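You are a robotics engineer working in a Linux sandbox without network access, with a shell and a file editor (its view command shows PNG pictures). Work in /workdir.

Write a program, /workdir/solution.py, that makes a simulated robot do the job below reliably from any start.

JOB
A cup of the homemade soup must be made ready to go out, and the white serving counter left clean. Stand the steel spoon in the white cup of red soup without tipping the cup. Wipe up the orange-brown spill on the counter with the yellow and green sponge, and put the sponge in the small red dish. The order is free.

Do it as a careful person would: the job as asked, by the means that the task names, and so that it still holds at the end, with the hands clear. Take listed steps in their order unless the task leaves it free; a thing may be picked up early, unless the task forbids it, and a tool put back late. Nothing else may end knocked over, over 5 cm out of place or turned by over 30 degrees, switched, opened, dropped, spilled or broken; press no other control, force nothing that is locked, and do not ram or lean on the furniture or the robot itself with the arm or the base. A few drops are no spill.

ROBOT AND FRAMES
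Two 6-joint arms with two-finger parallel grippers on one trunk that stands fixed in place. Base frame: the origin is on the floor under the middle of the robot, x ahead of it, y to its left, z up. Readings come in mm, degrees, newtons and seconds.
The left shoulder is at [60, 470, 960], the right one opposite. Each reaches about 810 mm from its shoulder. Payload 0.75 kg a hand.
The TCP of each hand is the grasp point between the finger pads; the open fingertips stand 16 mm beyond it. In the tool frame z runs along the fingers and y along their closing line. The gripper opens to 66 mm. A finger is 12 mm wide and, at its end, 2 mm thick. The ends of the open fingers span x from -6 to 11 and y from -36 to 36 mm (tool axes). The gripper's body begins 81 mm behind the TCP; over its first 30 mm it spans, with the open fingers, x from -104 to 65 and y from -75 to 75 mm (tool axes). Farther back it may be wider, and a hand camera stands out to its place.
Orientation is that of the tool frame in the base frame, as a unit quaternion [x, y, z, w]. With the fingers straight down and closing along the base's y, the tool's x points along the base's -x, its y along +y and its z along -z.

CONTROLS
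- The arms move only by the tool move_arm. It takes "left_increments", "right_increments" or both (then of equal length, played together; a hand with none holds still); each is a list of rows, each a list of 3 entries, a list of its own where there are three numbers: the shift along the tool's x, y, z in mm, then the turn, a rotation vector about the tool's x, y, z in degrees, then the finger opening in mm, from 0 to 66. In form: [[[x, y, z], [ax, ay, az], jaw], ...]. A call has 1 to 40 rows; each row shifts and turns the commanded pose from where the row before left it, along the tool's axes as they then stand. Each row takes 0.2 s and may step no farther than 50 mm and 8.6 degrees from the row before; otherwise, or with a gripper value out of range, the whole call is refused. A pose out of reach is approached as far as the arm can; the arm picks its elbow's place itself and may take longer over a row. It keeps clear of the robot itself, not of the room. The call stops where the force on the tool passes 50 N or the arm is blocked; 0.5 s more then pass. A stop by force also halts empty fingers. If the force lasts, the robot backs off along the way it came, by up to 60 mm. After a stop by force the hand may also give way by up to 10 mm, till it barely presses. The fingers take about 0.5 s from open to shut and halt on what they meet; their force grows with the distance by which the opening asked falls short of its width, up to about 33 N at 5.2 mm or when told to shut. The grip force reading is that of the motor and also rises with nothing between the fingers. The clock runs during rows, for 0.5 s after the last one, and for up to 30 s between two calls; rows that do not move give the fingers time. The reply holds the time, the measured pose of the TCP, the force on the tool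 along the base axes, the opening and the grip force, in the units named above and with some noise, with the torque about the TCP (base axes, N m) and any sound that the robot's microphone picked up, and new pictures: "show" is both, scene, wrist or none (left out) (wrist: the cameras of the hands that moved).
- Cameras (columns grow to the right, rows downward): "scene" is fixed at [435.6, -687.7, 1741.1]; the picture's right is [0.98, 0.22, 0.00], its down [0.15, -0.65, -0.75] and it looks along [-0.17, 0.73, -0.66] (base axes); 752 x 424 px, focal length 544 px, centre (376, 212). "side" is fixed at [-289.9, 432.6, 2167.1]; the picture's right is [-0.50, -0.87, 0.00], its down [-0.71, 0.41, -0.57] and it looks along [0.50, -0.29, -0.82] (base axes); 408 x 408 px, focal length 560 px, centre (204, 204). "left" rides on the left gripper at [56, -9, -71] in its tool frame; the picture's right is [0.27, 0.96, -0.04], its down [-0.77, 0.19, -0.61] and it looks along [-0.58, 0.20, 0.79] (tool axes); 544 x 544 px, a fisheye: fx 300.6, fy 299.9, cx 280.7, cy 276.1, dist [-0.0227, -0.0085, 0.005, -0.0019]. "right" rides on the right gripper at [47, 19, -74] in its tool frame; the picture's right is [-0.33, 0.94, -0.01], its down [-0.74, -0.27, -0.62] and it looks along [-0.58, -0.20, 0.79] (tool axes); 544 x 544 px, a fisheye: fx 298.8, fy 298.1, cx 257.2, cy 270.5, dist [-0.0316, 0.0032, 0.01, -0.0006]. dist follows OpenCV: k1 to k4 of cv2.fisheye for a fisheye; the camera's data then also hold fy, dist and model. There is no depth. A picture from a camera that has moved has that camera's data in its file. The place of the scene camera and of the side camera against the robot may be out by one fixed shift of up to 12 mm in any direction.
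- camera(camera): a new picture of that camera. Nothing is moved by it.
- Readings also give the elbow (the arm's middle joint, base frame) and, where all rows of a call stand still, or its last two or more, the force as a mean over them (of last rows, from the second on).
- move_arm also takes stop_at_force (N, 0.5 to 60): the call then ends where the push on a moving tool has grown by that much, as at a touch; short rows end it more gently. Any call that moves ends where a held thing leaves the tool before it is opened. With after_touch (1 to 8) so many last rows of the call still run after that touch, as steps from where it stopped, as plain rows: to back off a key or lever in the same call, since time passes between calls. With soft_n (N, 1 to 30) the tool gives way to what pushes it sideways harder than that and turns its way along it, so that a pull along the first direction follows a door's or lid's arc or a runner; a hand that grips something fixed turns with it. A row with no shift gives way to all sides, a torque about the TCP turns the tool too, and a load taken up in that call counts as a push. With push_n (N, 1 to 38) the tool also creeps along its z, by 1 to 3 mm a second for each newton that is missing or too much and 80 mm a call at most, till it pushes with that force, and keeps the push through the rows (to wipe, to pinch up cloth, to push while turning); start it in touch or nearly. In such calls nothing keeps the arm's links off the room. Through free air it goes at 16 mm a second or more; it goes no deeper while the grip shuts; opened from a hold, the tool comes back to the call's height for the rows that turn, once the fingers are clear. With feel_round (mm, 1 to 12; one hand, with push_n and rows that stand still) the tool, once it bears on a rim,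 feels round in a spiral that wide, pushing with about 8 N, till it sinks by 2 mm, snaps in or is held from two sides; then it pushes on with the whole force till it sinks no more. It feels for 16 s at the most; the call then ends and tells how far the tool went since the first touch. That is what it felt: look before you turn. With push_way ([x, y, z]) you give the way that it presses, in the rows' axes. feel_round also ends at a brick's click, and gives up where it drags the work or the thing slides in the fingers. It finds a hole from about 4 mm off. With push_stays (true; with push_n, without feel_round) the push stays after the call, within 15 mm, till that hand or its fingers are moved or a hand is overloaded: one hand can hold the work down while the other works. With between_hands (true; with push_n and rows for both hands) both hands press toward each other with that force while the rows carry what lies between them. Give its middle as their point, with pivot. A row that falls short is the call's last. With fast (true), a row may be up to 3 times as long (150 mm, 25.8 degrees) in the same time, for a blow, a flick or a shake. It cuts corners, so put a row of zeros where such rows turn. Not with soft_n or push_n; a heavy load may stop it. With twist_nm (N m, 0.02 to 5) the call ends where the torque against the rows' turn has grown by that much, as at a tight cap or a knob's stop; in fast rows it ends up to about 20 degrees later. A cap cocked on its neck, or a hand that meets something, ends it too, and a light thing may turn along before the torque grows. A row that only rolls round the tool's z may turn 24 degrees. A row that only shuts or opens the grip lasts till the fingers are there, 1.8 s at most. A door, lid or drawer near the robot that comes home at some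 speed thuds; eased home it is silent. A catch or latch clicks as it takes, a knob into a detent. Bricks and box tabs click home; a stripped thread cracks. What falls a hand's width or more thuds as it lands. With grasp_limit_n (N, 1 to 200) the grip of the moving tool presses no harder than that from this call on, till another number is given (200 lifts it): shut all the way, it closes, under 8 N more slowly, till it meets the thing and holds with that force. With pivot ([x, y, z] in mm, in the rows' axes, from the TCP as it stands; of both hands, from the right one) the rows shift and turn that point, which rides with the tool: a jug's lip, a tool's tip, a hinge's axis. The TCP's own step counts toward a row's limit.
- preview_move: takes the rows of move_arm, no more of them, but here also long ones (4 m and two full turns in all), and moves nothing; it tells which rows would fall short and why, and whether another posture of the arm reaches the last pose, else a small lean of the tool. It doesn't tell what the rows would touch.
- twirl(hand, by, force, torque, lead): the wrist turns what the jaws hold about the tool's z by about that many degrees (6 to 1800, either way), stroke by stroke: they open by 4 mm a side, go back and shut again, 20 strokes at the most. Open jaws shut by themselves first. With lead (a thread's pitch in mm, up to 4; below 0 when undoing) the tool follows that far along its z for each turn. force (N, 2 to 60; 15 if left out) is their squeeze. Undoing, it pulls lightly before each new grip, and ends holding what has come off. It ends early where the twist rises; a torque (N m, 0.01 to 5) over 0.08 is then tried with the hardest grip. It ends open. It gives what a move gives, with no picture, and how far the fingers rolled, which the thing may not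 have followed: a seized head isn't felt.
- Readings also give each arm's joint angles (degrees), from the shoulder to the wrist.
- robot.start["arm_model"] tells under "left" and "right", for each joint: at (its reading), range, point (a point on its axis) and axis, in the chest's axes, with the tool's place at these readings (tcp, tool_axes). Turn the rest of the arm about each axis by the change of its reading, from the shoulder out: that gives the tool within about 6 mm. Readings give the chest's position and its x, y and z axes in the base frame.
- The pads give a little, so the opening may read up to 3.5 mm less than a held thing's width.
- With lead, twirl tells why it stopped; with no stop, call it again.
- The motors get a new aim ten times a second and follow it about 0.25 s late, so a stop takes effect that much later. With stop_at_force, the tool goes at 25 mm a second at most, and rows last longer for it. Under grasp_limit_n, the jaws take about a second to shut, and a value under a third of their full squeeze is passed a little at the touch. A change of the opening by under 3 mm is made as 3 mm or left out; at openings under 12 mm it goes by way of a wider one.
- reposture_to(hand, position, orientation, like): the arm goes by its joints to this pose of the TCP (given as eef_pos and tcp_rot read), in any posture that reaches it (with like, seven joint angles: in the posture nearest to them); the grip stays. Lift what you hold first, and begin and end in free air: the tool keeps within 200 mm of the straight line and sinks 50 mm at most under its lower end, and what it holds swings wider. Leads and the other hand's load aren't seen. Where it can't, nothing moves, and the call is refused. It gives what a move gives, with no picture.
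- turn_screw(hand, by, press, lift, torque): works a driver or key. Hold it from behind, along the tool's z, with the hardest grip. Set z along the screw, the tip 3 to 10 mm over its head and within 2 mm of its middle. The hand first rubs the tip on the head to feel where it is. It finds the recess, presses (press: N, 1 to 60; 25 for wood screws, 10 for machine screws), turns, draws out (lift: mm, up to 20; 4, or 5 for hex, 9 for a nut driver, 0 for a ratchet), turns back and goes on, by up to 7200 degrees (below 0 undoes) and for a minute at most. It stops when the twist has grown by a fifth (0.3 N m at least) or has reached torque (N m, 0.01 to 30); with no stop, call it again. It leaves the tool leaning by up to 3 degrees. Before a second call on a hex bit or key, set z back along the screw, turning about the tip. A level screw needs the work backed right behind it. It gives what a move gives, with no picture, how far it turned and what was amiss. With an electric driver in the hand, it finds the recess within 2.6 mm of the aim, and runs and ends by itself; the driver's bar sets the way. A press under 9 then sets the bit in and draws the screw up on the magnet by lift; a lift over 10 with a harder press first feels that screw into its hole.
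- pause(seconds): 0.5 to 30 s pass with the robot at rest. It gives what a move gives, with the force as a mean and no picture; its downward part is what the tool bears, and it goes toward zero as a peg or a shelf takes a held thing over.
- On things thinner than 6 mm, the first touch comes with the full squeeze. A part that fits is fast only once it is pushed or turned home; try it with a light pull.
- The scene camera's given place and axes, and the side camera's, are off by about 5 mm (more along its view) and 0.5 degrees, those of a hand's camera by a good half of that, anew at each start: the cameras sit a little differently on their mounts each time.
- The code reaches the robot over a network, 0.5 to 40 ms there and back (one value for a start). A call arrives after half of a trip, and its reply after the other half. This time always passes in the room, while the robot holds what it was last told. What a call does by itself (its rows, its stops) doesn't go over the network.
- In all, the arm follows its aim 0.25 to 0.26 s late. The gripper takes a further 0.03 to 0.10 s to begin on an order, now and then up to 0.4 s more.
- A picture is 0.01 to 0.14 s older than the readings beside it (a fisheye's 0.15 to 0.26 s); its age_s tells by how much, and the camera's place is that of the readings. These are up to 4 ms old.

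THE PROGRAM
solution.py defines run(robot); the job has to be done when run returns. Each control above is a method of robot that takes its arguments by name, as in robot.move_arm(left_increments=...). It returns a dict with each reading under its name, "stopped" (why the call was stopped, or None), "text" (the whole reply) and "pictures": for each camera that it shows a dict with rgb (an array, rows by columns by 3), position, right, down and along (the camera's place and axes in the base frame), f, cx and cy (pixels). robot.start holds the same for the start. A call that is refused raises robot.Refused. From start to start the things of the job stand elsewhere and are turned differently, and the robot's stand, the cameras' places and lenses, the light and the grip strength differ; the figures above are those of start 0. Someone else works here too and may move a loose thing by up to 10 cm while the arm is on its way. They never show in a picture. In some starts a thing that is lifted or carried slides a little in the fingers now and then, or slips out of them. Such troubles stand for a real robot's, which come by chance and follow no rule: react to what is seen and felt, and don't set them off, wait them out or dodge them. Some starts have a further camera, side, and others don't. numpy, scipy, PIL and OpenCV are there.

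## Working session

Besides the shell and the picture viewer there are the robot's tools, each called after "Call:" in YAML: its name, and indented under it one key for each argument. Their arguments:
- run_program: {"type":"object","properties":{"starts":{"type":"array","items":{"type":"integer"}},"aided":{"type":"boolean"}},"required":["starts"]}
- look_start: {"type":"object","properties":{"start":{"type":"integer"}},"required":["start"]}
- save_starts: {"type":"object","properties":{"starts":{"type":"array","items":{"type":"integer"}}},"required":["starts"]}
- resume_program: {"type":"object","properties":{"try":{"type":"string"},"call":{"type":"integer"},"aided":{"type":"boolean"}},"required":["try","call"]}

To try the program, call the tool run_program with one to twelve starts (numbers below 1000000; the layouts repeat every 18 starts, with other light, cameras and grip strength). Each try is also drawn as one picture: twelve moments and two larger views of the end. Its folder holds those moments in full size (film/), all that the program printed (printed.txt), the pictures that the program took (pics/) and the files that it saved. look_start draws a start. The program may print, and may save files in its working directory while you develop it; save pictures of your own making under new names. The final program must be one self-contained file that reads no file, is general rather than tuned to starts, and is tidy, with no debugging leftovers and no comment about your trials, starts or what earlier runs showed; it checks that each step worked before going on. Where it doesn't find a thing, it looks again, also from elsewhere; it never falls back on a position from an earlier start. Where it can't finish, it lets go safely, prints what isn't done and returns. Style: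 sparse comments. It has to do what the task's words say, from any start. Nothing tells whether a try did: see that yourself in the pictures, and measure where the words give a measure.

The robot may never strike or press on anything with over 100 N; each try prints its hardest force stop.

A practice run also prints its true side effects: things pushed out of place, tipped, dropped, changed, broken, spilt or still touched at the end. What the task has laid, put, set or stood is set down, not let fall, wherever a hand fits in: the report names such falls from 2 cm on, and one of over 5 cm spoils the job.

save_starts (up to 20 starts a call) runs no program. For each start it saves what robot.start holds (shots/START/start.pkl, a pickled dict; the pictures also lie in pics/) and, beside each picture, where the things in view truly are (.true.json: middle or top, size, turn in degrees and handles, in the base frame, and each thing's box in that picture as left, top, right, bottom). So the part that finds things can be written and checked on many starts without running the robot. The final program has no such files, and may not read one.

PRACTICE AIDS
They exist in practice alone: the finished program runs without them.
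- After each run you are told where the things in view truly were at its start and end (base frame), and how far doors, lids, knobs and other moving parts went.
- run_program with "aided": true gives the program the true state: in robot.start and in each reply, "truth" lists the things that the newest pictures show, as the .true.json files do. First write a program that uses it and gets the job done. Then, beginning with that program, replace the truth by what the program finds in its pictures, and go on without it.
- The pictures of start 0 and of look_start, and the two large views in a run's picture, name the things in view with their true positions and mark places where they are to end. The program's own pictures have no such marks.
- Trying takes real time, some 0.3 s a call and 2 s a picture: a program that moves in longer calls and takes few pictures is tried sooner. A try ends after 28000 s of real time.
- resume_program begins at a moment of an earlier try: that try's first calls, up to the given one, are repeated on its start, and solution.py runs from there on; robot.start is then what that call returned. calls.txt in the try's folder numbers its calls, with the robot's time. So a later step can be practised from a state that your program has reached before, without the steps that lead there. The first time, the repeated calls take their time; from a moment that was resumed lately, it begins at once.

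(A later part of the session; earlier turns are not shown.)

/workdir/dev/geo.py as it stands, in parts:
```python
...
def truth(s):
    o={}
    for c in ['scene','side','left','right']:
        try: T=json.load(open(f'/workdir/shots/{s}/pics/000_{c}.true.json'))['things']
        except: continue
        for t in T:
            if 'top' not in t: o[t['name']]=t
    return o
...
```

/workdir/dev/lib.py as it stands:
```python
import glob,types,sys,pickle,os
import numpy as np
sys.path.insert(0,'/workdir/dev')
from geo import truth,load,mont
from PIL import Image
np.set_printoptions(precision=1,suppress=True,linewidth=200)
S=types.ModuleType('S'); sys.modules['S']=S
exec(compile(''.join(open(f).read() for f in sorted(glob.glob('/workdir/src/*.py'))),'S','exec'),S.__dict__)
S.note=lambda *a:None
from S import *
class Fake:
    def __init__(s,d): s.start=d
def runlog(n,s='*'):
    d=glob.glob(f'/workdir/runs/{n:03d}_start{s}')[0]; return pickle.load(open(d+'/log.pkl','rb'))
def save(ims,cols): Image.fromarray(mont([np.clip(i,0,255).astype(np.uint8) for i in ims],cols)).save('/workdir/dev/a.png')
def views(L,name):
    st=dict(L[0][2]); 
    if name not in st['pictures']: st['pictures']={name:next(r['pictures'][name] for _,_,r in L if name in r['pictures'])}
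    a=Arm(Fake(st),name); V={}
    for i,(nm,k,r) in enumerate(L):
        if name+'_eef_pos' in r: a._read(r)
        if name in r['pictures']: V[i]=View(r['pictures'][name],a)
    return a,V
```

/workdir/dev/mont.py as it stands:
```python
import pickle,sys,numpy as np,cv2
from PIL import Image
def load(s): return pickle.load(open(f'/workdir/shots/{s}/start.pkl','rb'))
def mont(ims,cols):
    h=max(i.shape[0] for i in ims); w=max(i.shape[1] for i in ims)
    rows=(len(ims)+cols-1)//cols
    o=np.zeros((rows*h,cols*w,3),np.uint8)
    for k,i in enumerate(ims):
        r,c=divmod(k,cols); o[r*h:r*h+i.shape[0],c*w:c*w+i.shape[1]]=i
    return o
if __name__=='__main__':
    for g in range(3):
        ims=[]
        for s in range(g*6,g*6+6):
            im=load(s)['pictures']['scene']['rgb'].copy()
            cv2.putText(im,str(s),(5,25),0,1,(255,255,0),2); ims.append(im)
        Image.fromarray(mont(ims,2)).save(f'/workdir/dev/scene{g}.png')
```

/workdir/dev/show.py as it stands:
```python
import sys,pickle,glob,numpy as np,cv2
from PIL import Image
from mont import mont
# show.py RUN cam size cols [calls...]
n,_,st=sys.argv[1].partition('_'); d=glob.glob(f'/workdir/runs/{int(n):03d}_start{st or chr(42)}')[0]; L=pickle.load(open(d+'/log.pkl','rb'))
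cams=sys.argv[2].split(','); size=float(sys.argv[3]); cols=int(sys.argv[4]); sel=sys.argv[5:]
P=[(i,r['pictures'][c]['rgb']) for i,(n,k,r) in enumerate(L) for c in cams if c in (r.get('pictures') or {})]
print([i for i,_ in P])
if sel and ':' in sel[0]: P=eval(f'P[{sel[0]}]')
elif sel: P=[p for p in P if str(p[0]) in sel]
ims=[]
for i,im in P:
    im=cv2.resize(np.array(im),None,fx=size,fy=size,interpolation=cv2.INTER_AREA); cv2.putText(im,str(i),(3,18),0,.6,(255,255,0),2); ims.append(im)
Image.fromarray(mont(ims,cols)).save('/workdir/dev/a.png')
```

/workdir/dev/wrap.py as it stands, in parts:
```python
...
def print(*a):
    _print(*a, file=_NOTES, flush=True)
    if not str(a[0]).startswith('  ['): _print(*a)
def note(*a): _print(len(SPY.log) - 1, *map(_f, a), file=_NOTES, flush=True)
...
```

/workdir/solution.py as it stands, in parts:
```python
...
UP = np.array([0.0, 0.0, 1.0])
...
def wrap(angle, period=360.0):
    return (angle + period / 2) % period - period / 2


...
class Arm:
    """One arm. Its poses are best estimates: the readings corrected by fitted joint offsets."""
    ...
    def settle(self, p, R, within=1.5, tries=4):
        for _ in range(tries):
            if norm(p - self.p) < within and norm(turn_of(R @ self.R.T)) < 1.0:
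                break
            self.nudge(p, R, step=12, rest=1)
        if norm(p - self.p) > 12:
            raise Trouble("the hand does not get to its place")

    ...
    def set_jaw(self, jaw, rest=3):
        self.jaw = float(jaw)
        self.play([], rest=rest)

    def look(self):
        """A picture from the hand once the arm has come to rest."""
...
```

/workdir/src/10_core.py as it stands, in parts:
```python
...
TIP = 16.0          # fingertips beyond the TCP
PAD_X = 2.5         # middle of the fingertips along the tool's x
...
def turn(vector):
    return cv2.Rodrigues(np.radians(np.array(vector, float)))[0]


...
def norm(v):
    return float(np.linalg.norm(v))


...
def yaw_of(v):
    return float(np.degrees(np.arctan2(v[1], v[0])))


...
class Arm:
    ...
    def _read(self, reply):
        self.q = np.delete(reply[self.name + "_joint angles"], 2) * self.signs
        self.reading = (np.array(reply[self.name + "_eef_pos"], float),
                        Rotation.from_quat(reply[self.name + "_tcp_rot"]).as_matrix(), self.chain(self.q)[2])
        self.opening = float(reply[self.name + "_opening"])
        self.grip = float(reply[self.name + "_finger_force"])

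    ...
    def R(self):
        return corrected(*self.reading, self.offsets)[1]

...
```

View /workdir/dev/a.png

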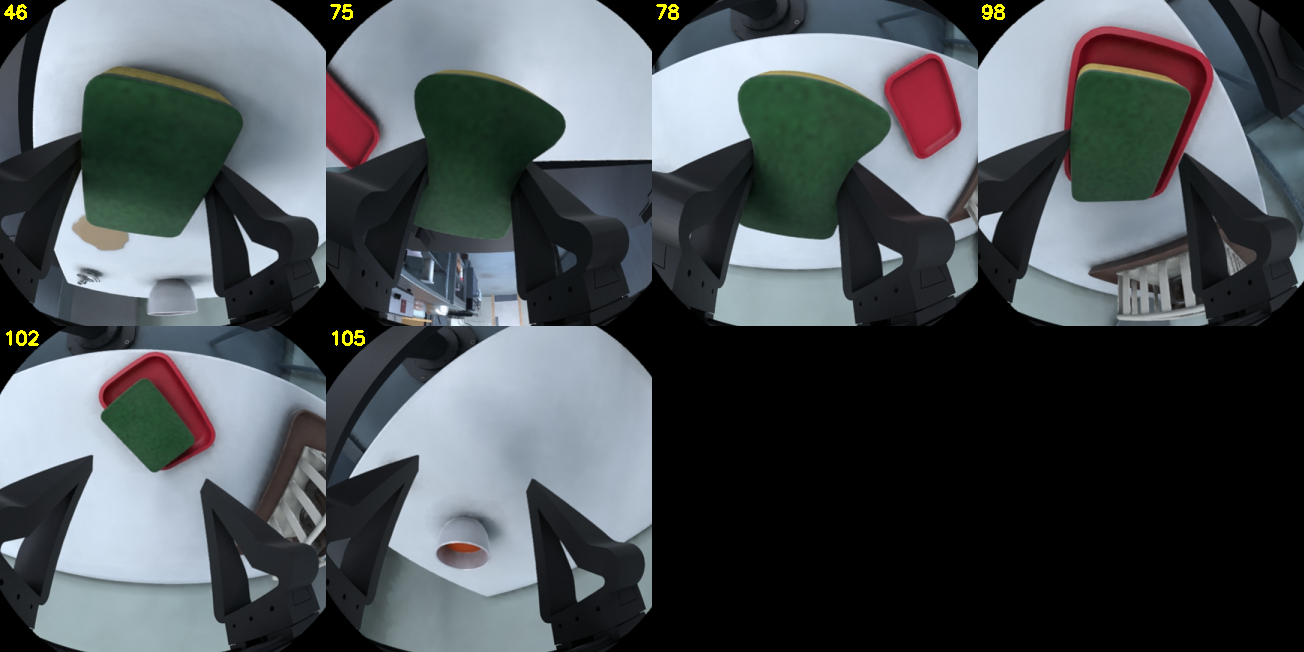

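```bash
cd /workdir/dev && cat > t9.py <<'E'
from lib import *
L=runlog(13)
a,V=views(L,'left')
a.offsets=np.array([0,0,0,4,-1.9,0.9])
for i,(n,k,r) in enumerate(L):
    if i<76 and i not in (0,26,46): continue
    if 'left_eef_pos' in r: a._read(r)
    print(i,n,a.p,a.R[:,2]*57.3,'yaw %.1f'%yaw_of(-a.R[:,0]),a.opening,a.grip,a.q)
    for t in r.get('truth') or []:
        if t['name'] in ('sponge','sponge dish') or 'dish' in t['name'] or 'spill' in t['name'] or 'sponge' in t['name']: print('     ',{k:v for k,v in t.items() if k not in ('box',)})
E
python3 t9.py
```

```text
0 start [ 348.1  314.6 1142.7] [  3.1   2.7 -57.2] yaw 0.1 66.0 0.0 [-30.7  -5.   79.8  -0.  105.9 -30.6]
      {'name': 'sponge', 'centre': [348.0, 212.0, 966.0], 'corners': [[382.0, 170.0, 953.0], [373.0, 259.0, 953.0], [313.0, 253.0, 953.0], [322.0, 164.0, 967.0]], 'top_z': 982.0}
      {'name': 'sponge dish', 'top': [378.0, 403.0, 954.0], 'size': [78.0, 123.0], 'yaw': -54.0}
      {'name': 'red sponge dish', 'centre': [378.0, 403.0, 957.0], 'size': [98.0, 143.0, 14.0], 'yaw': -54.0, 'tilt': 0, 'foot_top_z': [950.0, 964.0]}
26 camera [ 348.1  314.6 1142.7] [  3.1   2.7 -57.2] yaw 0.1 66.0 0.0 [-30.7  -5.   79.8  -0.  105.9 -30.6]
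      {'name': 'sponge', 'centre': [348.0, 212.0, 966.0], 'corners': [[382.0, 170.0, 953.0], [373.0, 259.0, 953.0], [313.0, 253.0, 953.0], [322.0, 164.0, 967.0]], 'top_z': 982.0}
      {'name': 'sponge dish', 'top': [378.0, 403.0, 954.0], 'size': [78.0, 123.0], 'yaw': -54.0}
      {'name': 'red sponge dish', 'centre': [378.0, 403.0, 957.0], 'size': [98.0, 143.0, 14.0], 'yaw': -54.0, 'tilt': 0, 'foot_top_z': [950.0, 964.0]}
46 camera [ 348.1  314.6 1142.7] [  3.1   2.7 -57.2] yaw 0.1 66.0 0.0 [-30.7  -5.   79.8  -0.  105.9 -30.6]
      {'name': 'sponge', 'centre': [376.0, 210.0, 966.0], 'corners': [[410.0, 168.0, 953.0], [401.0, 257.0, 953.0], [342.0, 251.0, 979.0], [350.0, 162.0, 967.0]], 'top_z': 982.0}
      {'name': 'sponge dish', 'top': [378.0, 403.0, 954.0], 'size': [78.0, 123.0], 'yaw': -54.0}
      {'name': 'red sponge dish', 'centre': [378.0, 403.0, 957.0], 'size': [98.0, 143.0, 14.0], 'yaw': -54.0, 'tilt': 0, 'foot_top_z': [950.0, 964.0]}
76 move_arm [ 381.1  251.2 1084.6] [ -1.4   0.4 -57.3] yaw -15.2 40.9 7.2 [-34.    7.   76.5  -4.4 100.  -19.7]
      {'name': 'sponge', 'centre': [374.0, 238.0, 1076.0], 'corners': [[425.0, 255.0, 1063.0], [342.0, 280.0, 1089.0], [324.0, 222.0, 1088.0], [406.0, 196.0, 1088.0]], 'top_z': 1093.0}
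      {'name': 'sponge dish', 'top': [378.0, 403.0, 954.0], 'size': [78.0, 123.0], 'yaw': -54.0}
      {'name': 'red sponge dish', 'centre': [378.0, 403.0, 957.0], 'size': [98.0, 143.0, 14.0], 'yaw': -54.0, 'tilt': 0, 'foot_top_z': [950.0, 964.0]}
77 move_arm [ 381.1  251.3 1084.6] [ -1.4   0.5 -57.3] yaw -15.1 40.9 6.6 [-34.    7.   76.5  -4.4 100.  -19.7]
      {'name': 'sponge', 'centre': [374.0, 238.0, 1076.0], 'corners': [[425.0, 255.0, 1063.0], [342.0, 280.0, 1089.0], [324.0, 222.0, 1088.0], [406.0, 196.0, 1088.0]], 'top_z': 1093.0}
      {'name': 'sponge dish', 'top': [378.0, 403.0, 954.0], 'size': [78.0, 123.0], 'yaw': -54.0}
      {'name': 'red sponge dish', 'centre': [378.0, 403.0, 957.0], 'size': [98.0, 143.0, 14.0], 'yaw': -54.0, 'tilt': 0, 'foot_top_z': [950.0, 964.0]}
78 camera [ 381.1  251.3 1084.6] [ -1.4   0.5 -57.3] yaw -15.1 40.9 6.6 [-34.    7.   76.5  -4.4 100.  -19.7]
      {'name': 'sponge', 'centre': [374.0, 238.0, 1076.0], 'corners': [[425.0, 255.0, 1063.0], [342.0, 280.0, 1089.0], [324.0, 222.0, 1088.0], [406.0, 196.0, 1088.0]], 'top_z': 1093.0}
      {'name': 'sponge dish', 'top': [378.0, 403.0, 954.0], 'size': [78.0, 123.0], 'yaw': -54.0}
      {'name': 'red sponge dish', 'centre': [378.0, 403.0, 957.0], 'size': [98.0, 143.0, 14.0], 'yaw': -54.0, 'tilt': 0, 'foot_top_z': [950.0, 964.0]}
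79 move_arm [ 386.8  412.1 1007.2] [ -1.   -0.7 -57.3] yaw 37.4 40.9 7.2 [ -9.6  -3.6 104.3  -4.8  82.1 -47.7]
      {'name': 'sponge', 'centre': [383.0, 403.0, 1000.0], 'corners': [[436.0, 403.0, 1012.0], [400.0, 453.0, 987.0], [330.0, 402.0, 1012.0], [365.0, 353.0, 1012.0]], 'top_z': 1017.0}
      {'name': 'sponge dish', 'top': [378.0, 403.0, 954.0], 'size': [78.0, 123.0], 'yaw': -54.0}
      {'name': 'red sponge dish', 'centre': [378.0, 403.0, 957.0], 'size': [98.0, 143.0, 14.0], 'yaw': -54.0, 'tilt': 0, 'foot_top_z': [950.0, 964.0]}
80 move_arm [384.3 414.3 997.3] [ -0.2  -0.3 -57.3] yaw 38.2 40.9 7.1 [ -9.5  -4.3 107.   -4.4  79.4 -48.4]
      {'name': 'sponge', 'centre': [380.0, 405.0, 990.0], 'corners': [[434.0, 406.0, 977.0], [397.0, 456.0, 978.0], [327.0, 403.0, 1002.0], [363.0, 355.0, 1002.0]], 'top_z': 1007.0}
      {'name': 'sponge dish', 'top': [378.0, 403.0, 954.0], 'size': [78.0, 123.0], 'yaw': -54.0}
      {'name': 'red sponge dish', 'centre': [378.0, 403.0, 957.0], 'size': [98.0, 143.0, 14.0], 'yaw': -54.0, 'tilt': 0, 'foot_top_z': [950.0, 964.0]}
81 move_arm [384.2 415.2 985.4] [  0.8   0.2 -57.3] yaw 37.9 40.9 6.8 [ -9.8  -4.3 109.4  -3.7  76.1 -48.7]
      {'name': 'sponge', 'centre': [380.0, 406.0, 978.0], 'corners': [[434.0, 407.0, 966.0], [397.0, 457.0, 967.0], [327.0, 404.0, 988.0], [363.0, 356.0, 989.0]], 'top_z': 995.0}
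      {'name': 'sponge dish', 'top': [378.0, 403.0, 954.0], 'size': [78.0, 123.0], 'yaw': -54.0}
      {'name': 'red sponge dish', 'centre': [378.0, 403.0, 957.0], 'size': [98.0, 143.0, 14.0], 'yaw': -54.0, 'tilt': 0, 'foot_top_z': [950.0, 964.0]}
82 move_arm [383.4 414.5 982.7] [  0.9  -0.  -57.3] yaw 38.0 40.9 6.9 [ -9.9  -4.3 109.9  -3.9  75.6 -48.7]
      {'name': 'sponge', 'centre': [380.0, 405.0, 975.0], 'corners': [[433.0, 406.0, 964.0], [396.0, 456.0, 964.0], [327.0, 404.0, 986.0], [362.0, 355.0, 986.0]], 'top_z': 992.0}
      {'name': 'sponge dish', 'top': [378.0, 403.0, 954.0], 'size': [78.0, 123.0], 'yaw': -54.0}
      {'name': 'red sponge dish', 'centre': [378.0, 403.0, 957.0], 'size': [98.0, 143.0, 14.0], 'yaw': -54.0, 'tilt': 0, 'foot_top_z': [950.0, 964.0]}
83 move_arm [382.5 413.4 979.9] [ -0.    0.1 -57.3] yaw 37.9 40.9 7.2 [-10.   -3.8 109.9  -3.9  75.8 -48.8]
      {'name': 'sponge', 'centre': [379.0, 404.0, 972.0], 'corners': [[432.0, 405.0, 960.0], [395.0, 455.0, 961.0], [326.0, 402.0, 984.0], [362.0, 354.0, 984.0]], 'top_z': 989.0}
      {'name': 'sponge dish', 'top': [378.0, 403.0, 954.0], 'size': [78.0, 123.0], 'yaw': -54.0}
      {'name': 'red sponge dish', 'centre': [378.0, 403.0, 957.0], 'size': [98.0, 143.0, 14.0], 'yaw': -54.0, 'tilt': 0, 'foot_top_z': [950.0, 964.0]}
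84 move_arm [382.4 412.9 979.8] [  0.    0.  -57.3] yaw 38.0 65.7 0.0 [-10.   -3.8 109.9  -4.1  75.8 -48.8]
      {'name': 'sponge', 'centre': [381.0, 405.0, 970.0], 'corners': [[435.0, 407.0, 957.0], [400.0, 455.0, 983.0], [327.0, 403.0, 983.0], [362.0, 354.0, 957.0]], 'top_z': 986.0}
      {'name': 'sponge dish', 'top': [378.0, 403.0, 954.0], 'size': [78.0, 123.0], 'yaw': -54.0}
      {'name': 'red sponge dish', 'centre': [378.0, 403.0, 957.0], 'size': [98.0, 143.0, 14.0], 'yaw': -54.0, 'tilt': 0, 'foot_top_z': [950.0, 964.0]}
85 move_arm [381.1 412.9 982. ] [ -0.6   0.1 -57.3] yaw 38.0 65.7 0.0 [-10.   -3.8 109.4  -4.1  76.9 -48.8]
      {'name': 'sponge', 'centre': [380.0, 406.0, 971.0], 'corners': [[434.0, 406.0, 958.0], [400.0, 456.0, 983.0], [326.0, 405.0, 983.0], [360.0, 355.0, 958.0]], 'top_z': 987.0}
      {'name': 'sponge dish', 'top': [378.0, 403.0, 954.0], 'size': [78.0, 123.0], 'yaw': -54.0}
      {'name': 'red sponge dish', 'centre': [378.0, 403.0, 957.0], 'size': [98.0, 143.0, 14.0], 'yaw': -54.0, 'tilt': 0, 'foot_top_z': [950.0, 964.0]}
86 move_arm [382.3 413.2 985.7] [ -0.5   0.2 -57.3] yaw 37.8 65.7 0.0 [-10.   -3.8 108.7  -4.   77.6 -48.5]
      {'name': 'sponge', 'centre': [380.0, 405.0, 970.0], 'corners': [[434.0, 406.0, 983.0], [400.0, 455.0, 983.0], [326.0, 405.0, 983.0], [360.0, 355.0, 983.0]], 'top_z': 986.0}
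      {'name': 'sponge dish', 'top': [378.0, 403.0, 954.0], 'size': [78.0, 123.0], 'yaw': -54.0}
      {'name': 'red sponge dish', 'centre': [378.0, 403.0, 957.0], 'size': [98.0, 143.0, 14.0], 'yaw': -54.0, 'tilt': 0, 'foot_top_z': [950.0, 964.0]}
87 move_arm [382.3 413.4 985.7] [ -0.5   0.2 -57.3] yaw 37.8 58.4 2.0 [-10.   -3.8 108.7  -3.9  77.6 -48.5]
      {'name': 'sponge', 'centre': [380.0, 405.0, 970.0], 'corners': [[434.0, 406.0, 957.0], [400.0, 456.0, 983.0], [327.0, 405.0, 957.0], [361.0, 355.0, 957.0]], 'top_z': 986.0}
      {'name': 'sponge dish', 'top': [378.0, 403.0, 954.0], 'size': [78.0, 123.0], 'yaw': -54.0}
      {'name': 'red sponge dish', 'centre': [378.0, 403.0, 957.0], 'size': [98.0, 143.0, 14.0], 'yaw': -54.0, 'tilt': 0, 'foot_top_z': [950.0, 964.0]}
88 move_arm [382.3 413.5 985.7] [ -0.5   0.2 -57.3] yaw 37.8 66.0 0.2 [-10.   -3.8 108.7  -3.9  77.6 -48.5]
      {'name': 'sponge', 'centre': [380.0, 405.0, 970.0], 'corners': [[434.0, 406.0, 983.0], [400.0, 455.0, 983.0], [326.0, 404.0, 983.0], [360.0, 355.0, 983.0]], 'top_z': 986.0}
      {'name': 'sponge dish', 'top': [378.0, 403.0, 954.0], 'size': [78.0, 123.0], 'yaw': -54.0}
      {'name': 'red sponge dish', 'centre': [378.0, 403.0, 957.0], 'size': [98.0, 143.0, 14.0], 'yaw': -54.0, 'tilt': 0, 'foot_top_z': [950.0, 964.0]}
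89 move_arm [383.6 413.4 991.3] [ -0.5   0.2 -57.3] yaw 37.7 66.0 0.0 [-10.   -3.8 107.6  -3.9  78.8 -48.5]
      {'name': 'sponge', 'centre': [380.0, 405.0, 970.0], 'corners': [[434.0, 406.0, 983.0], [400.0, 455.0, 957.0], [326.0, 405.0, 957.0], [360.0, 355.0, 983.0]], 'top_z': 986.0}
      {'name': 'sponge dish', 'top': [378.0, 403.0, 954.0], 'size': [78.0, 123.0], 'yaw': -54.0}
      {'name': 'red sponge dish', 'centre': [378.0, 403.0, 957.0], 'size': [98.0, 143.0, 14.0], 'yaw': -54.0, 'tilt': 0, 'foot_top_z': [950.0, 964.0]}
90 move_arm [383.3 413.5 992.8] [ -0.4   0.2 -57.3] yaw 38.1 66.0 0.1 [-10.   -4.1 107.6  -3.9  78.8 -48.9]
      {'name': 'sponge', 'centre': [380.0, 405.0, 970.0], 'corners': [[434.0, 406.0, 983.0], [400.0, 456.0, 983.0], [326.0, 405.0, 983.0], [360.0, 355.0, 957.0]], 'top_z': 986.0}
      {'name': 'sponge dish', 'top': [378.0, 403.0, 954.0], 'size': [78.0, 123.0], 'yaw': -54.0}
      {'name': 'red sponge dish', 'centre': [378.0, 403.0, 957.0], 'size': [98.0, 143.0, 14.0], 'yaw': -54.0, 'tilt': 0, 'foot_top_z': [950.0, 964.0]}
91 move_arm [383.3 413.5 992.8] [ -0.4   0.2 -57.3] yaw 38.1 57.1 1.6 [-10.   -4.1 107.6  -3.9  78.8 -48.9]
      {'name': 'sponge', 'centre': [381.0, 405.0, 970.0], 'corners': [[435.0, 406.0, 957.0], [400.0, 455.0, 957.0], [327.0, 404.0, 958.0], [361.0, 355.0, 957.0]], 'top_z': 986.0}
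      {'name': 'sponge dish', 'top': [378.0, 403.0, 954.0], 'size': [78.0, 123.0], 'yaw': -54.0}
      {'name': 'red sponge dish', 'centre': [378.0, 403.0, 957.0], 'size': [98.0, 143.0, 14.0], 'yaw': -54.0, 'tilt': 0, 'foot_top_z': [950.0, 964.0]}
92 move_arm [383.3 413.4 992.8] [ -0.4   0.2 -57.3] yaw 38.1 66.0 0.0 [-10.   -4.1 107.6  -3.9  78.8 -48.9]
      {'name': 'sponge', 'centre': [381.0, 405.0, 970.0], 'corners': [[435.0, 406.0, 957.0], [401.0, 455.0, 957.0], [327.0, 404.0, 957.0], [361.0, 355.0, 983.0]], 'top_z': 986.0}
      {'name': 'sponge dish', 'top': [378.0, 403.0, 954.0], 'size': [78.0, 123.0], 'yaw': -54.0}
      {'name': 'red sponge dish', 'centre': [378.0, 403.0, 957.0], 'size': [98.0, 143.0, 14.0], 'yaw': -54.0, 'tilt': 0, 'foot_top_z': [950.0, 964.0]}
93 move_arm [ 382.   413.9 1000. ] [  0.1   0.1 -57.3] yaw 38.2 66.0 0.0 [-10.   -4.9 107.1  -3.9  79.7 -48.9]
      {'name': 'sponge', 'centre': [380.0, 405.0, 970.0], 'corners': [[434.0, 406.0, 958.0], [400.0, 455.0, 983.0], [326.0, 404.0, 983.0], [361.0, 355.0, 957.0]], 'top_z': 986.0}
      {'name': 'sponge dish', 'top': [378.0, 403.0, 954.0], 'size': [78.0, 123.0], 'yaw': -54.0}
      {'name': 'red sponge dish', 'centre': [378.0, 403.0, 957.0], 'size': [98.0, 143.0, 14.0], 'yaw': -54.0, 'tilt': 0, 'foot_top_z': [950.0, 964.0]}
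94 move_arm [ 382.   413.5 1000.9] [  0.    0.1 -57.3] yaw 37.7 58.4 0.4 [-10.   -4.9 107.   -3.9  79.9 -48.5]
      {'name': 'sponge', 'centre': [380.0, 406.0, 971.0], 'corners': [[434.0, 406.0, 958.0], [400.0, 456.0, 983.0], [326.0, 405.0, 957.0], [360.0, 355.0, 958.0]], 'top_z': 987.0}
      {'name': 'sponge dish', 'top': [378.0, 403.0, 954.0], 'size': [78.0, 123.0], 'yaw': -54.0}
      {'name': 'red sponge dish', 'centre': [378.0, 403.0, 957.0], 'size': [98.0, 143.0, 14.0], 'yaw': -54.0, 'tilt': 0, 'foot_top_z': [950.0, 964.0]}
95 move_arm [ 382.   413.5 1000.9] [  0.    0.1 -57.3] yaw 37.7 66.0 0.1 [-10.   -4.9 107.   -3.9  79.9 -48.5]
      {'name': 'sponge', 'centre': [380.0, 405.0, 971.0], 'corners': [[434.0, 405.0, 958.0], [400.0, 455.0, 983.0], [326.0, 404.0, 983.0], [361.0, 354.0, 958.0]], 'top_z': 987.0}
      {'name': 'sponge dish', 'top': [378.0, 403.0, 954.0], 'size': [78.0, 123.0], 'yaw': -54.0}
      {'name': 'red sponge dish', 'centre': [378.0, 403.0, 957.0], 'size': [98.0, 143.0, 14.0], 'yaw': -54.0, 'tilt': 0, 'foot_top_z': [950.0, 964.0]}
96 move_arm [ 382.9  413.6 1013.7] [ -0.1   0.1 -57.3] yaw 37.8 66.0 0.0 [-10.   -5.1 104.7  -3.9  82.5 -48.5]
      {'name': 'sponge', 'centre': [382.0, 401.0, 977.0], 'corners': [[437.0, 402.0, 971.0], [399.0, 454.0, 982.0], [327.0, 400.0, 982.0], [366.0, 348.0, 972.0]], 'top_z': 999.0}
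      {'name': 'sponge dish', 'top': [378.0, 403.0, 954.0], 'size': [78.0, 123.0], 'yaw': -54.0}
      {'name': 'red sponge dish', 'centre': [378.0, 403.0, 957.0], 'size': [98.0, 143.0, 14.0], 'yaw': -54.0, 'tilt': 0, 'foot_top_z': [950.0, 964.0]}
97 move_arm [ 382.9  413.6 1013.7] [ -0.1   0.1 -57.3] yaw 37.8 66.0 0.1 [-10.   -5.1 104.7  -3.9  82.5 -48.5]
      {'name': 'sponge', 'centre': [382.0, 401.0, 977.0], 'corners': [[437.0, 402.0, 971.0], [399.0, 454.0, 982.0], [327.0, 400.0, 982.0], [366.0, 348.0, 972.0]], 'top_z': 999.0}
      {'name': 'sponge dish', 'top': [378.0, 403.0, 954.0], 'size': [78.0, 123.0], 'yaw': -54.0}
      {'name': 'red sponge dish', 'centre': [378.0, 403.0, 957.0], 'size': [98.0, 143.0, 14.0], 'yaw': -54.0, 'tilt': 0, 'foot_top_z': [950.0, 964.0]}
98 camera [ 382.9  413.6 1013.7] [ -0.1   0.1 -57.3] yaw 37.8 66.0 0.1 [-10.   -5.1 104.7  -3.9  82.5 -48.5]
      {'name': 'sponge', 'centre': [382.0, 401.0, 977.0], 'corners': [[437.0, 402.0, 971.0], [399.0, 454.0, 982.0], [327.0, 400.0, 982.0], [366.0, 348.0, 972.0]], 'top_z': 999.0}
      {'name': 'sponge dish', 'top': [378.0, 403.0, 954.0], 'size': [78.0, 123.0], 'yaw': -54.0}
      {'name': 'red sponge dish', 'centre': [378.0, 403.0, 957.0], 'size': [98.0, 143.0, 14.0], 'yaw': -54.0, 'tilt': 0, 'foot_top_z': [950.0, 964.0]}
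99 move_arm [ 383.4  413.9 1073.6] [  0.1   0.1 -57.3] yaw 38.5 66.0 0.0 [ -9.9  -5.8  94.   -3.9  93.8 -49.2]
      {'name': 'sponge', 'centre': [388.0, 392.0, 975.0], 'corners': [[443.0, 397.0, 968.0], [401.0, 445.0, 982.0], [333.0, 387.0, 982.0], [374.0, 339.0, 969.0]], 'top_z': 997.0}
      {'name': 'sponge dish', 'top': [378.0, 403.0, 954.0], 'size': [78.0, 123.0], 'yaw': -54.0}
      {'name': 'red sponge dish', 'centre': [378.0, 403.0, 957.0], 'size': [98.0, 143.0, 14.0], 'yaw': -54.0, 'tilt': 0, 'foot_top_z': [950.0, 964.0]}
100 move_arm [ 392.1  412.  1105.3] [  0.1  -0.9 -57.3] yaw -10.0 66.0 0.0 [-9.4 -3.8 85.7 -4.8 99.9 -0.4]
      {'name': 'sponge', 'centre': [388.0, 392.0, 975.0], 'corners': [[443.0, 397.0, 968.0], [401.0, 445.0, 982.0], [333.0, 387.0, 982.0], [374.0, 339.0, 969.0]], 'top_z': 997.0}
      {'name': 'sponge dish', 'top': [378.0, 403.0, 954.0], 'size': [78.0, 123.0], 'yaw': -54.0}
      {'name': 'red sponge dish', 'centre': [378.0, 403.0, 957.0], 'size': [98.0, 143.0, 14.0], 'yaw': -54.0, 'tilt': 0, 'foot_top_z': [950.0, 964.0]}
101 move_arm [ 392.1  412.  1105.3] [  0.1  -0.9 -57.3] yaw -10.0 66.0 0.2 [-9.4 -3.8 85.7 -4.8 99.9 -0.4]
      {'name': 'sponge', 'centre': [388.0, 392.0, 975.0], 'corners': [[443.0, 397.0, 968.0], [401.0, 445.0, 982.0], [333.0, 387.0, 982.0], [374.0, 339.0, 969.0]], 'top_z': 997.0}
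      {'name': 'sponge dish', 'top': [378.0, 403.0, 954.0], 'size': [78.0, 123.0], 'yaw': -54.0}
      {'name': 'red sponge dish', 'centre': [378.0, 403.0, 957.0], 'size': [98.0, 143.0, 14.0], 'yaw': -54.0, 'tilt': 0, 'foot_top_z': [950.0, 964.0]}
102 camera [ 392.1  412.  1105.3] [  0.1  -0.9 -57.3] yaw -10.0 66.0 0.2 [-9.4 -3.8 85.7 -4.8 99.9 -0.4]
      {'name': 'sponge', 'centre': [388.0, 392.0, 975.0], 'corners': [[443.0, 397.0, 968.0], [401.0, 445.0, 982.0], [333.0, 387.0, 982.0], [374.0, 339.0, 969.0]], 'top_z': 997.0}
      {'name': 'sponge dish', 'top': [378.0, 403.0, 954.0], 'size': [78.0, 123.0], 'yaw': -54.0}
      {'name': 'red sponge dish', 'centre': [378.0, 403.0, 957.0], 'size': [98.0, 143.0, 14.0], 'yaw': -54.0, 'tilt': 0, 'foot_top_z': [950.0, 964.0]}
103 move_arm [ 381.    93.3 1099.5] [  0.2  -0.5 -57.3] yaw -49.6 66.0 0.0 [-49.5  35.5  28.7  -4.1 117.2  -0.7]
      {'name': 'sponge', 'centre': [388.0, 392.0, 975.0], 'corners': [[443.0, 397.0, 968.0], [401.0, 445.0, 982.0], [333.0, 387.0, 982.0], [374.0, 339.0, 969.0]], 'top_z': 997.0}
      {'name': 'sponge dish', 'top': [378.0, 403.0, 954.0], 'size': [78.0, 123.0], 'yaw': -54.0}
      {'name': 'red sponge dish', 'centre': [378.0, 403.0, 957.0], 'size': [98.0, 143.0, 14.0], 'yaw': -54.0, 'tilt': 0, 'foot_top_z': [950.0, 964.0]}
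104 move_arm [ 381.    93.3 1099.5] [  0.2  -0.5 -57.3] yaw -49.6 66.0 0.1 [-49.5  35.5  28.7  -4.1 117.2  -0.7]
      {'name': 'sponge', 'centre': [388.0, 392.0, 975.0], 'corners': [[443.0, 397.0, 968.0], [401.0, 445.0, 982.0], [333.0, 387.0, 982.0], [374.0, 339.0, 969.0]], 'top_z': 997.0}
      {'name': 'sponge dish', 'top': [378.0, 403.0, 954.0], 'size': [78.0, 123.0], 'yaw': -54.0}
      {'name': 'red sponge dish', 'centre': [378.0, 403.0, 957.0], 'size': [98.0, 143.0, 14.0], 'yaw': -54.0, 'tilt': 0, 'foot_top_z': [950.0, 964.0]}
105 camera [ 381.    93.3 1099.5] [  0.2  -0.5 -57.3] yaw -49.6 66.0 0.1 [-49.5  35.5  28.7  -4.1 117.2  -0.7]
      {'name': 'sponge', 'centre': [388.0, 392.0, 975.0], 'corners': [[443.0, 397.0, 968.0], [401.0, 445.0, 982.0], [333.0, 387.0, 982.0], [374.0, 339.0, 969.0]], 'top_z': 997.0}
      {'name': 'sponge dish', 'top': [378.0, 403.0, 954.0], 'size': [78.0, 123.0], 'yaw': -54.0}
      {'name': 'red sponge dish', 'centre': [378.0, 403.0, 957.0], 'size': [98.0, 143.0, 14.0], 'yaw': -54.0, 'tilt': 0, 'foot_top_z': [950.0, 964.0]}
```

```bash
cd /workdir && cat > build.sh <<'E'
#!/bin/bash
cd /workdir
if [ "$1" = final ]; then cat src/*.py | grep -v '#DEV' > solution.py; else cat src/*.py $1 dev/wrap.py > solution.py; fi
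python3 -m py_compile solution.py
E
cat > dev/e8.py <<'E'

def sp(tag):
    SPY.camera(camera='scene')
    t=SPY.truth['sponge']; note(tag, t['centre'], t['top_z'])
def run(robot):
    arm=Arm(robot,'left'); arm.offsets=np.array([0,0,0,4,-1.9,0.9]); arm.jaw=40
    p,R=arm.p,arm.R
    arm.set_jaw(66)
    for h in (7,14,21,27,33,39,45):
        arm.settle(p+UP*h,R,2.5,2); sp('h%d'%h)
        arm.set_jaw(58,2); arm.set_jaw(66,2); sp('  pump')
    arm.look()
E
./build.sh dev/e8.py
```

```text
(no output)
```

Call:
resume_program:
  try: "013_start0"
  call: 83
  aided: true

```text
start 0: the program ran to its end; ended at 137 s after 41 calls; force stops 0; side effects: sponge is still touched; picture: runs/014_start0/film.png
truly, at the start (base frame, mm): soup spoon middle [335.0, -139.0, 959.0], turned 79.0 degrees; soup cup top [502.0, -61.0, 956.0], turned 32.0 degrees; sponge middle [348.0, 212.0, 966.0]; sponge dish top [378.0, 403.0, 954.0], turned -54.0 degrees; red sponge dish middle [378.0, 403.0, 957.0], turned -54.0 degrees; soup cup middle [502.0, -61.0, 984.0], turned 32.0 degrees
truly, at the end (base frame, mm): soup spoon middle [335.0, -139.0, 959.0], turned 79.0 degrees; sponge middle [384.0, 397.0, 982.0]; sponge dish top [377.0, 403.0, 954.0], turned -54.0 degrees; red sponge dish middle [377.0, 403.0, 957.0], turned -54.0 degrees; mug middle [478.0, 711.0, 1008.0], turned -31.0 degrees; cup rack middle [514.0, 789.0, 1013.0], turned -91.0 degrees; mug middle [563.0, 770.0, 1008.0], turned -91.0 degrees
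```

```bash
cd /workdir && cat runs/014_start0/notes.txt; cd dev; python3 show.py 14 left 1.5 1 -1:
```

```text
5 h7 (381.0 405.0 970.0) 986.0
8   pump (381.0 405.0 970.0) 986.0
11 h14 (381.0 405.0 970.0) 986.0
14   pump (381.0 405.0 970.0) 986.0
16 h21 (381.0 405.0 970.0) 986.0
19   pump (381.0 405.0 970.0) 986.0
21 h27 (381.0 404.0 972.0) 990.0
24   pump (381.0 402.0 973.0) 992.0
26 h33 (381.0 401.0 976.0) 997.0
29   pump (381.0 401.0 977.0) 999.0
31 h39 (383.0 399.0 979.0) 1003.0
34   pump (383.0 399.0 979.0) 1003.0
36 h45 (384.0 397.0 982.0) 1009.0
39   pump (384.0 397.0 982.0) 1010.0
[1, 41]
```

View /workdir/dev/a.png

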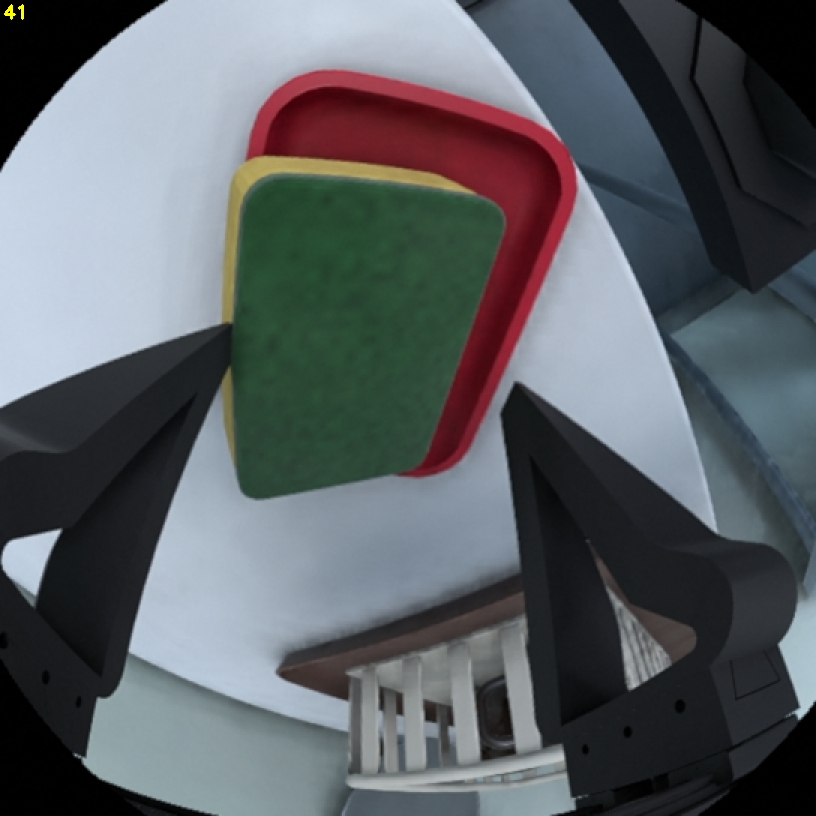

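```bash
cd /workdir && ls runs && cat dev/e8.py
```

```text
002_start0
003_start1
004_start1
005_start1
006_start1
007_start1
008_start0
009_start11
009_start15
009_start2
010_start0
011_start0
013_start0
014_start0

def sp(tag):
    SPY.camera(camera='scene')
    t=SPY.truth['sponge']; note(tag, t['centre'], t['top_z'])
def run(robot):
    arm=Arm(robot,'left'); arm.offsets=np.array([0,0,0,4,-1.9,0.9]); arm.jaw=40
    p,R=arm.p,arm.R
    arm.set_jaw(66)
    for h in (7,14,21,27,33,39,45):
        arm.settle(p+UP*h,R,2.5,2); sp('h%d'%h)
        arm.set_jaw(58,2); arm.set_jaw(66,2); sp('  pump')
    arm.look()
```

```bash
cd /workdir && cat > dev/e8.py <<'E'

def sp(tag,arm):
    SPY.camera(camera='scene')
    t=SPY.truth['sponge']; note(tag, t['centre'], t['top_z'], [arm.p+arm.R@[0,s*33,16] for s in (-1,1)])
def run(robot):
    arm=Arm(robot,'left'); arm.offsets=np.array([0,0,0,4,-1.9,0.9]); arm.jaw=40
    p,R=arm.p,arm.R
    arm.set_jaw(66); sp('open',arm); arm.look()
    side=SIDE   # finger that leaves first
    way=R[:,1]*side
    tip=np.array([PAD_X,-side*33,TIP]); t0=p+R@tip
    def pose(roll,along,up):
        Q=turn(np.cross(way,UP)*roll)@R
        return t0+way*along+UP*up-Q@tip,Q
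    for st in ((0,0,6),(8,0,8),(16,0,8),(22,0,8),(22,-4,8),(22,-8,8),(22,-10,14),(22,-10,22),(22,-10,30),(22,-10,40)):
        arm.settle(*pose(*st),2,2); sp(str(st),arm)
        if st in ((22,0,8),(22,-8,8),(22,-10,40)): arm.look()
E
(echo "SIDE=1"; cat dev/e8.py) > dev/e8a.py; ./build.sh dev/e8a.py
```

```text
(no output)
```

Call:
resume_program:
  try: "013_start0"
  call: 83
  aided: true

```text
start 0: the program ran to its end; ended at 124 s after 35 calls; force stops 0; side effects: none; picture: runs/015_start0/film.png
truly, at the start (base frame, mm): soup spoon middle [335.0, -139.0, 959.0], turned 79.0 degrees; soup cup top [502.0, -61.0, 956.0], turned 32.0 degrees; sponge middle [348.0, 212.0, 966.0]; sponge dish top [378.0, 403.0, 954.0], turned -54.0 degrees; red sponge dish middle [378.0, 403.0, 957.0], turned -54.0 degrees; soup cup middle [502.0, -61.0, 984.0], turned 32.0 degrees
truly, at the end (base frame, mm): soup spoon middle [335.0, -139.0, 959.0], turned 79.0 degrees; sponge middle [380.0, 405.0, 970.0]; sponge dish top [378.0, 403.0, 954.0], turned -54.0 degrees; red sponge dish middle [378.0, 403.0, 957.0], turned -54.0 degrees; mug middle [478.0, 711.0, 1008.0], turned -31.0 degrees; cup rack middle [514.0, 789.0, 1013.0], turned -91.0 degrees; mug middle [563.0, 770.0, 1008.0], turned -91.0 degrees
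```

```bash
cd /workdir && cat runs/015_start0/notes.txt; (echo "SIDE=-1"; cat dev/e8.py) > dev/e8a.py; ./build.sh dev/e8a.py
```

```text
3 open (381.0 405.0 970.0) 986.0 ([402.9 386.8 963.7] [362.2 438.8 963.7])
8 (0, 0, 6) (381.0 405.0 970.0) 986.0 ([402.8 387.0 968.9] [362.3 439.1 969.3])
11 (8, 0, 8) (381.0 405.0 970.0) 986.0 ([403.7 387.8 972.1] [363.5 439.3 981.5])
13 (16, 0, 8) (381.0 404.0 972.0) 989.0 ([403.2 386.1 971.3] [364.1 436.1 989.4])
15 (22, 0, 8) (380.0 405.0 970.0) 986.0 ([402.8 387.3 971.6] [365.5 435.8 996.3])
19 (22, -4, 8) (380.0 405.0 970.0) 986.0 ([404.5 384.4 971.4] [366.8 432.3 996.8])
21 (22, -8, 8) (380.0 405.0 970.0) 986.0 ([407.4 381.9 972.3] [369.8 430.0 997.3])
25 (22, -10, 14) (380.0 405.0 970.0) 986.0 ([410.4 378.9 976.9] [372.7 427.0 1001.9])
28 (22, -10, 22) (380.0 405.0 970.0) 986.0 ([408.7 379.1 981.9] [371.6 427.4 1007.3])
31 (22, -10, 30) (380.0 405.0 970.0) 986.0 ([409.3 378.8 993.1] [371.6 426.9 1018.1])
33 (22, -10, 40) (380.0 405.0 970.0) 986.0 ([408.7 380.2 1003.5] [371.3 428.6 1028.3])
```

Call:
resume_program:
  try: "013_start0"
  call: 83
  aided: true

```text
start 0: the program ran to its end; ended at 123 s after 34 calls; force stops 0; side effects: none; picture: runs/016_start0/film.png
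truly, at the start (base frame, mm): soup spoon middle [335.0, -139.0, 959.0], turned 79.0 degrees; soup cup top [502.0, -61.0, 956.0], turned 32.0 degrees; sponge middle [348.0, 212.0, 966.0]; sponge dish top [378.0, 403.0, 954.0], turned -54.0 degrees; red sponge dish middle [378.0, 403.0, 957.0], turned -54.0 degrees; soup cup middle [502.0, -61.0, 984.0], turned 32.0 degrees
truly, at the end (base frame, mm): soup spoon middle [335.0, -139.0, 959.0], turned 79.0 degrees; sponge middle [390.0, 387.0, 976.0]; sponge dish top [377.0, 403.0, 954.0], turned -54.0 degrees; red sponge dish middle [377.0, 403.0, 957.0], turned -54.0 degrees; mug middle [478.0, 711.0, 1008.0], turned -31.0 degrees; cup rack middle [514.0, 789.0, 1013.0], turned -91.0 degrees; mug middle [563.0, 770.0, 1008.0], turned -91.0 degrees; brown serving tray middle [504.0, 830.0, 961.0], turned -91.0 degrees
```

```bash
cd /workdir && cat runs/016_start0/notes.txt; cd dev; python3 show.py 15 left 0.7 4 1:; cp a.png b.png; python3 show.py 16 left 0.7 4 1:; python3 -c "
from PIL import Image; import numpy as np
Image.fromarray(np.vstack([np.array(Image.open(f)) for f in ('b.png','a.png')])).save('a.png')"
```

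```text
3 open (381.0 405.0 970.0) 986.0 ([402.9 386.8 963.7] [362.2 438.8 963.7])
8 (0, 0, 6) (381.0 405.0 970.0) 986.0 ([403.4 386.9 969.0] [362.9 439.0 969.2])
11 (8, 0, 8) (382.0 405.0 971.0) 988.0 ([403.2 388.3 981.9] [363.1 439.9 972.7])
13 (16, 0, 8) (381.0 405.0 973.0) 993.0 ([401.3 388.8 990.1] [362.2 438.8 972.0])
15 (22, 0, 8) (381.0 407.0 976.0) 999.0 ([400.0 391.8 996.5] [362.2 439.9 971.9])
19 (22, -4, 8) (379.0 409.0 977.0) 999.0 ([398.3 394.3 996.8] [360.6 442.3 971.7])
21 (22, -8, 8) (376.0 411.0 977.0) 1000.0 ([394.7 396.8 997.4] [357.3 445.2 972.5])
26 (22, -10, 14) (374.0 411.0 979.0) 1004.0 ([392.9 399.1 1002.1] [355.2 447.5 977.7])
28 (22, -10, 22) (377.0 408.0 983.0) 1012.0 ([394.4 399.3 1010.2] [356.6 447.6 985.7])
30 (22, -10, 30) (381.0 403.0 987.0) 1020.0 ([394.0 399.7 1018.5] [356.0 447.8 994.0])
32 (22, -10, 40) (390.0 387.0 976.0) 998.0 ([393.9 399.2 1028.3] [356.4 447.5 1003.5])
[1, 5, 17, 23, 35]
[1, 5, 17, 23, 34]
```

View /workdir/dev/a.png

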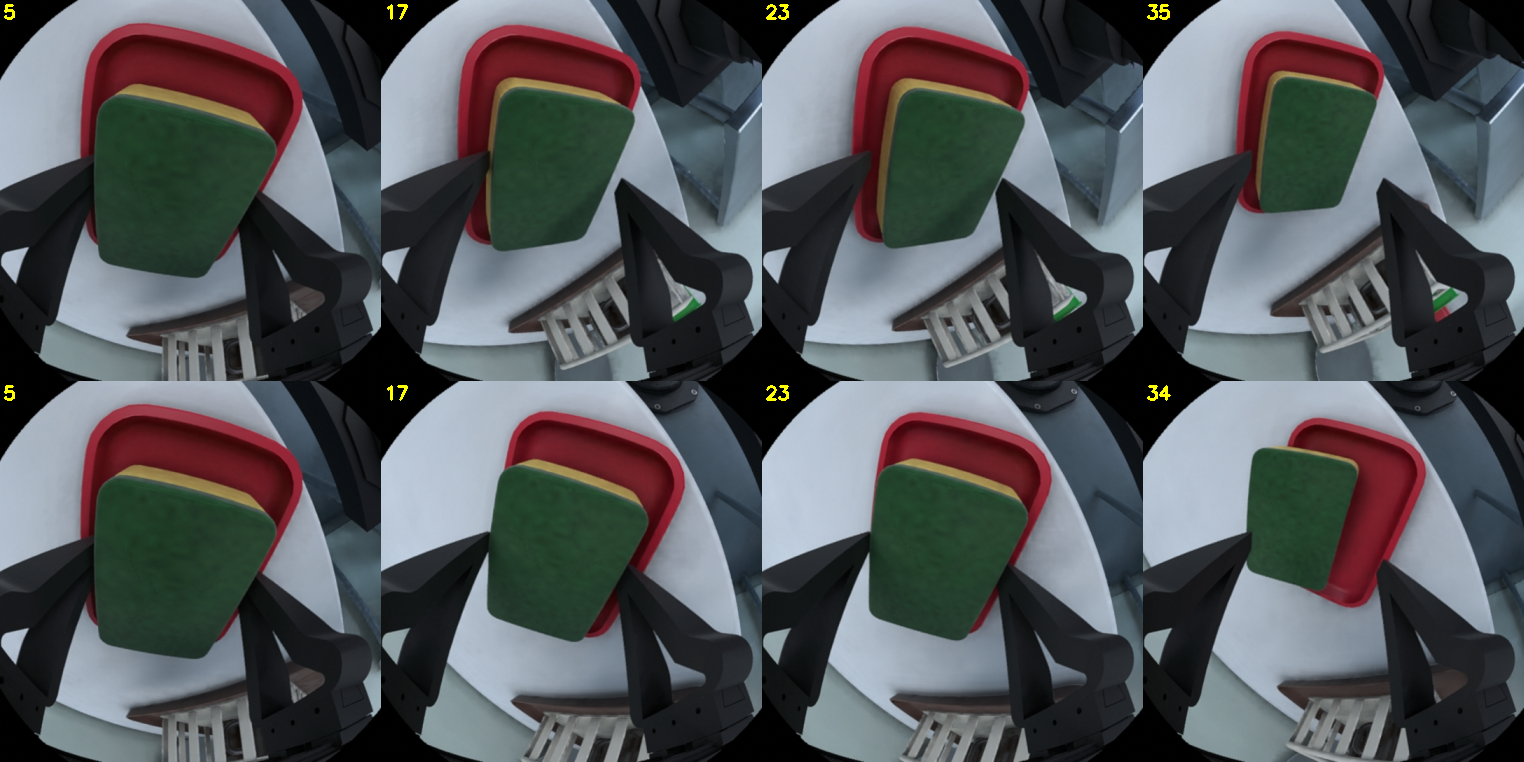

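```bash
cd /workdir && cat > dev/e8.py <<'E'

def sp(tag,arm):
    SPY.camera(camera='scene')
    t=SPY.truth['sponge']; note(tag, t['centre'], t['top_z'], [arm.p+arm.R@[0,s*33,16] for s in (-1,1)], arm.opening)
def run(robot):
    arm=Arm(robot,'left'); arm.offsets=np.array([0,0,0,4,-1.9,0.9]); arm.jaw=40
    p,R=arm.p,arm.R
    arm.set_jaw(66); sp('open',arm)
    for h in (7,14,21,27,33,40):
        arm.settle(p+UP*h,R,2.5,2); sp('h%d'%h,arm)
E
./build.sh dev/e8.py; cd dev; python3 - <<'E'
from lib import *
for s in range(36):
    t=truth(s).get('sponge')
    if t:
        c=np.array(t['corners'])[:,:2]; d=sorted(np.linalg.norm(c-np.roll(c,1,0),axis=1)); print(s,'%.1f %.1f'%((d[0]+d[1])/2,(d[2]+d[3])/2),end=' | ')
E
```

```text
0 60.3 89.5 | 1 62.0 92.0 | 2 58.4 87.4 | 3 61.5 92.7 | 4 60.1 89.8 | 5 58.9 88.0 | 6 58.6 87.4 | 7 58.6 87.6 | 8 61.7 91.8 | 9 61.2 91.8 | 10 58.2 87.3 | 11 60.0 89.2 | 12 61.8 92.2 | 13 61.1 91.1 | 14 60.1 89.7 | 15 59.2 87.9 | 16 60.9 91.6 | 17 57.7 86.6 | 18 60.3 89.5 | 19 62.0 92.0 | 20 58.9 87.3 | 21 61.5 92.7 | 22 60.1 89.8 | 23 58.9 88.0 | 24 58.4 86.9 | 25 58.6 87.6 | 26 61.7 91.8 | 27 61.2 91.8 | 28 58.2 87.3 | 29 60.0 89.2 | 30 61.8 92.2 | 31 61.1 91.1 | 32 60.1 89.7 | 33 59.2 87.9 | 34 60.9 91.6 | 35 57.7 86.6 | 
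```

Call:
resume_program:
  try: "013_start0"
  call: 83
  aided: true

```text
start 0: the program ran to its end; ended at 115 s after 18 calls; force stops 0; side effects: sponge is still touched; picture: runs/017_start0/film.png
truly, at the start (base frame, mm): soup spoon middle [335.0, -139.0, 959.0], turned 79.0 degrees; soup cup top [502.0, -61.0, 956.0], turned 32.0 degrees; sponge middle [348.0, 212.0, 966.0]; sponge dish top [378.0, 403.0, 954.0], turned -54.0 degrees; red sponge dish middle [378.0, 403.0, 957.0], turned -54.0 degrees; soup cup middle [502.0, -61.0, 984.0], turned 32.0 degrees
truly, at the end (base frame, mm): soup spoon middle [335.0, -139.0, 959.0], turned 79.0 degrees; sponge middle [383.0, 400.0, 980.0]; sponge dish top [378.0, 403.0, 954.0], turned -54.0 degrees; red sponge dish middle [378.0, 403.0, 957.0], turned -54.0 degrees; mug middle [478.0, 711.0, 1008.0], turned -31.0 degrees; cup rack middle [514.0, 789.0, 1013.0], turned -91.0 degrees; mug middle [563.0, 770.0, 1008.0], turned -91.0 degrees
```

```bash
cd /workdir && cat runs/017_start0/notes.txt
```

```text
3 open (381.0 405.0 970.0) 986.0 ([402.9 386.8 963.7] [362.2 438.8 963.7]) 65.7
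6 h7 (381.0 405.0 970.0) 986.0 ([402.9 387.1 970.1] [362.6 439.3 970.5]) 65.7
9 h14 (381.0 405.0 971.0) 987.0 ([404.3 387.1 977.3] [363.5 439.0 977.5]) 65.7
12 h21 (381.0 405.0 971.0) 987.0 ([403.0 387.4 985.1] [362.4 439.4 985.4]) 65.7
14 h27 (382.0 403.0 973.0) 991.0 ([403.1 387.2 990.4] [362.6 439.3 990.7]) 65.7
16 h33 (382.0 401.0 976.0) 998.0 ([402.2 386.9 996.5] [361.6 438.9 996.4]) 65.7
18 h40 (383.0 400.0 980.0) 1005.0 ([402.9 388.1 1004.2] [362.4 440.2 1004.4]) 65.7
```

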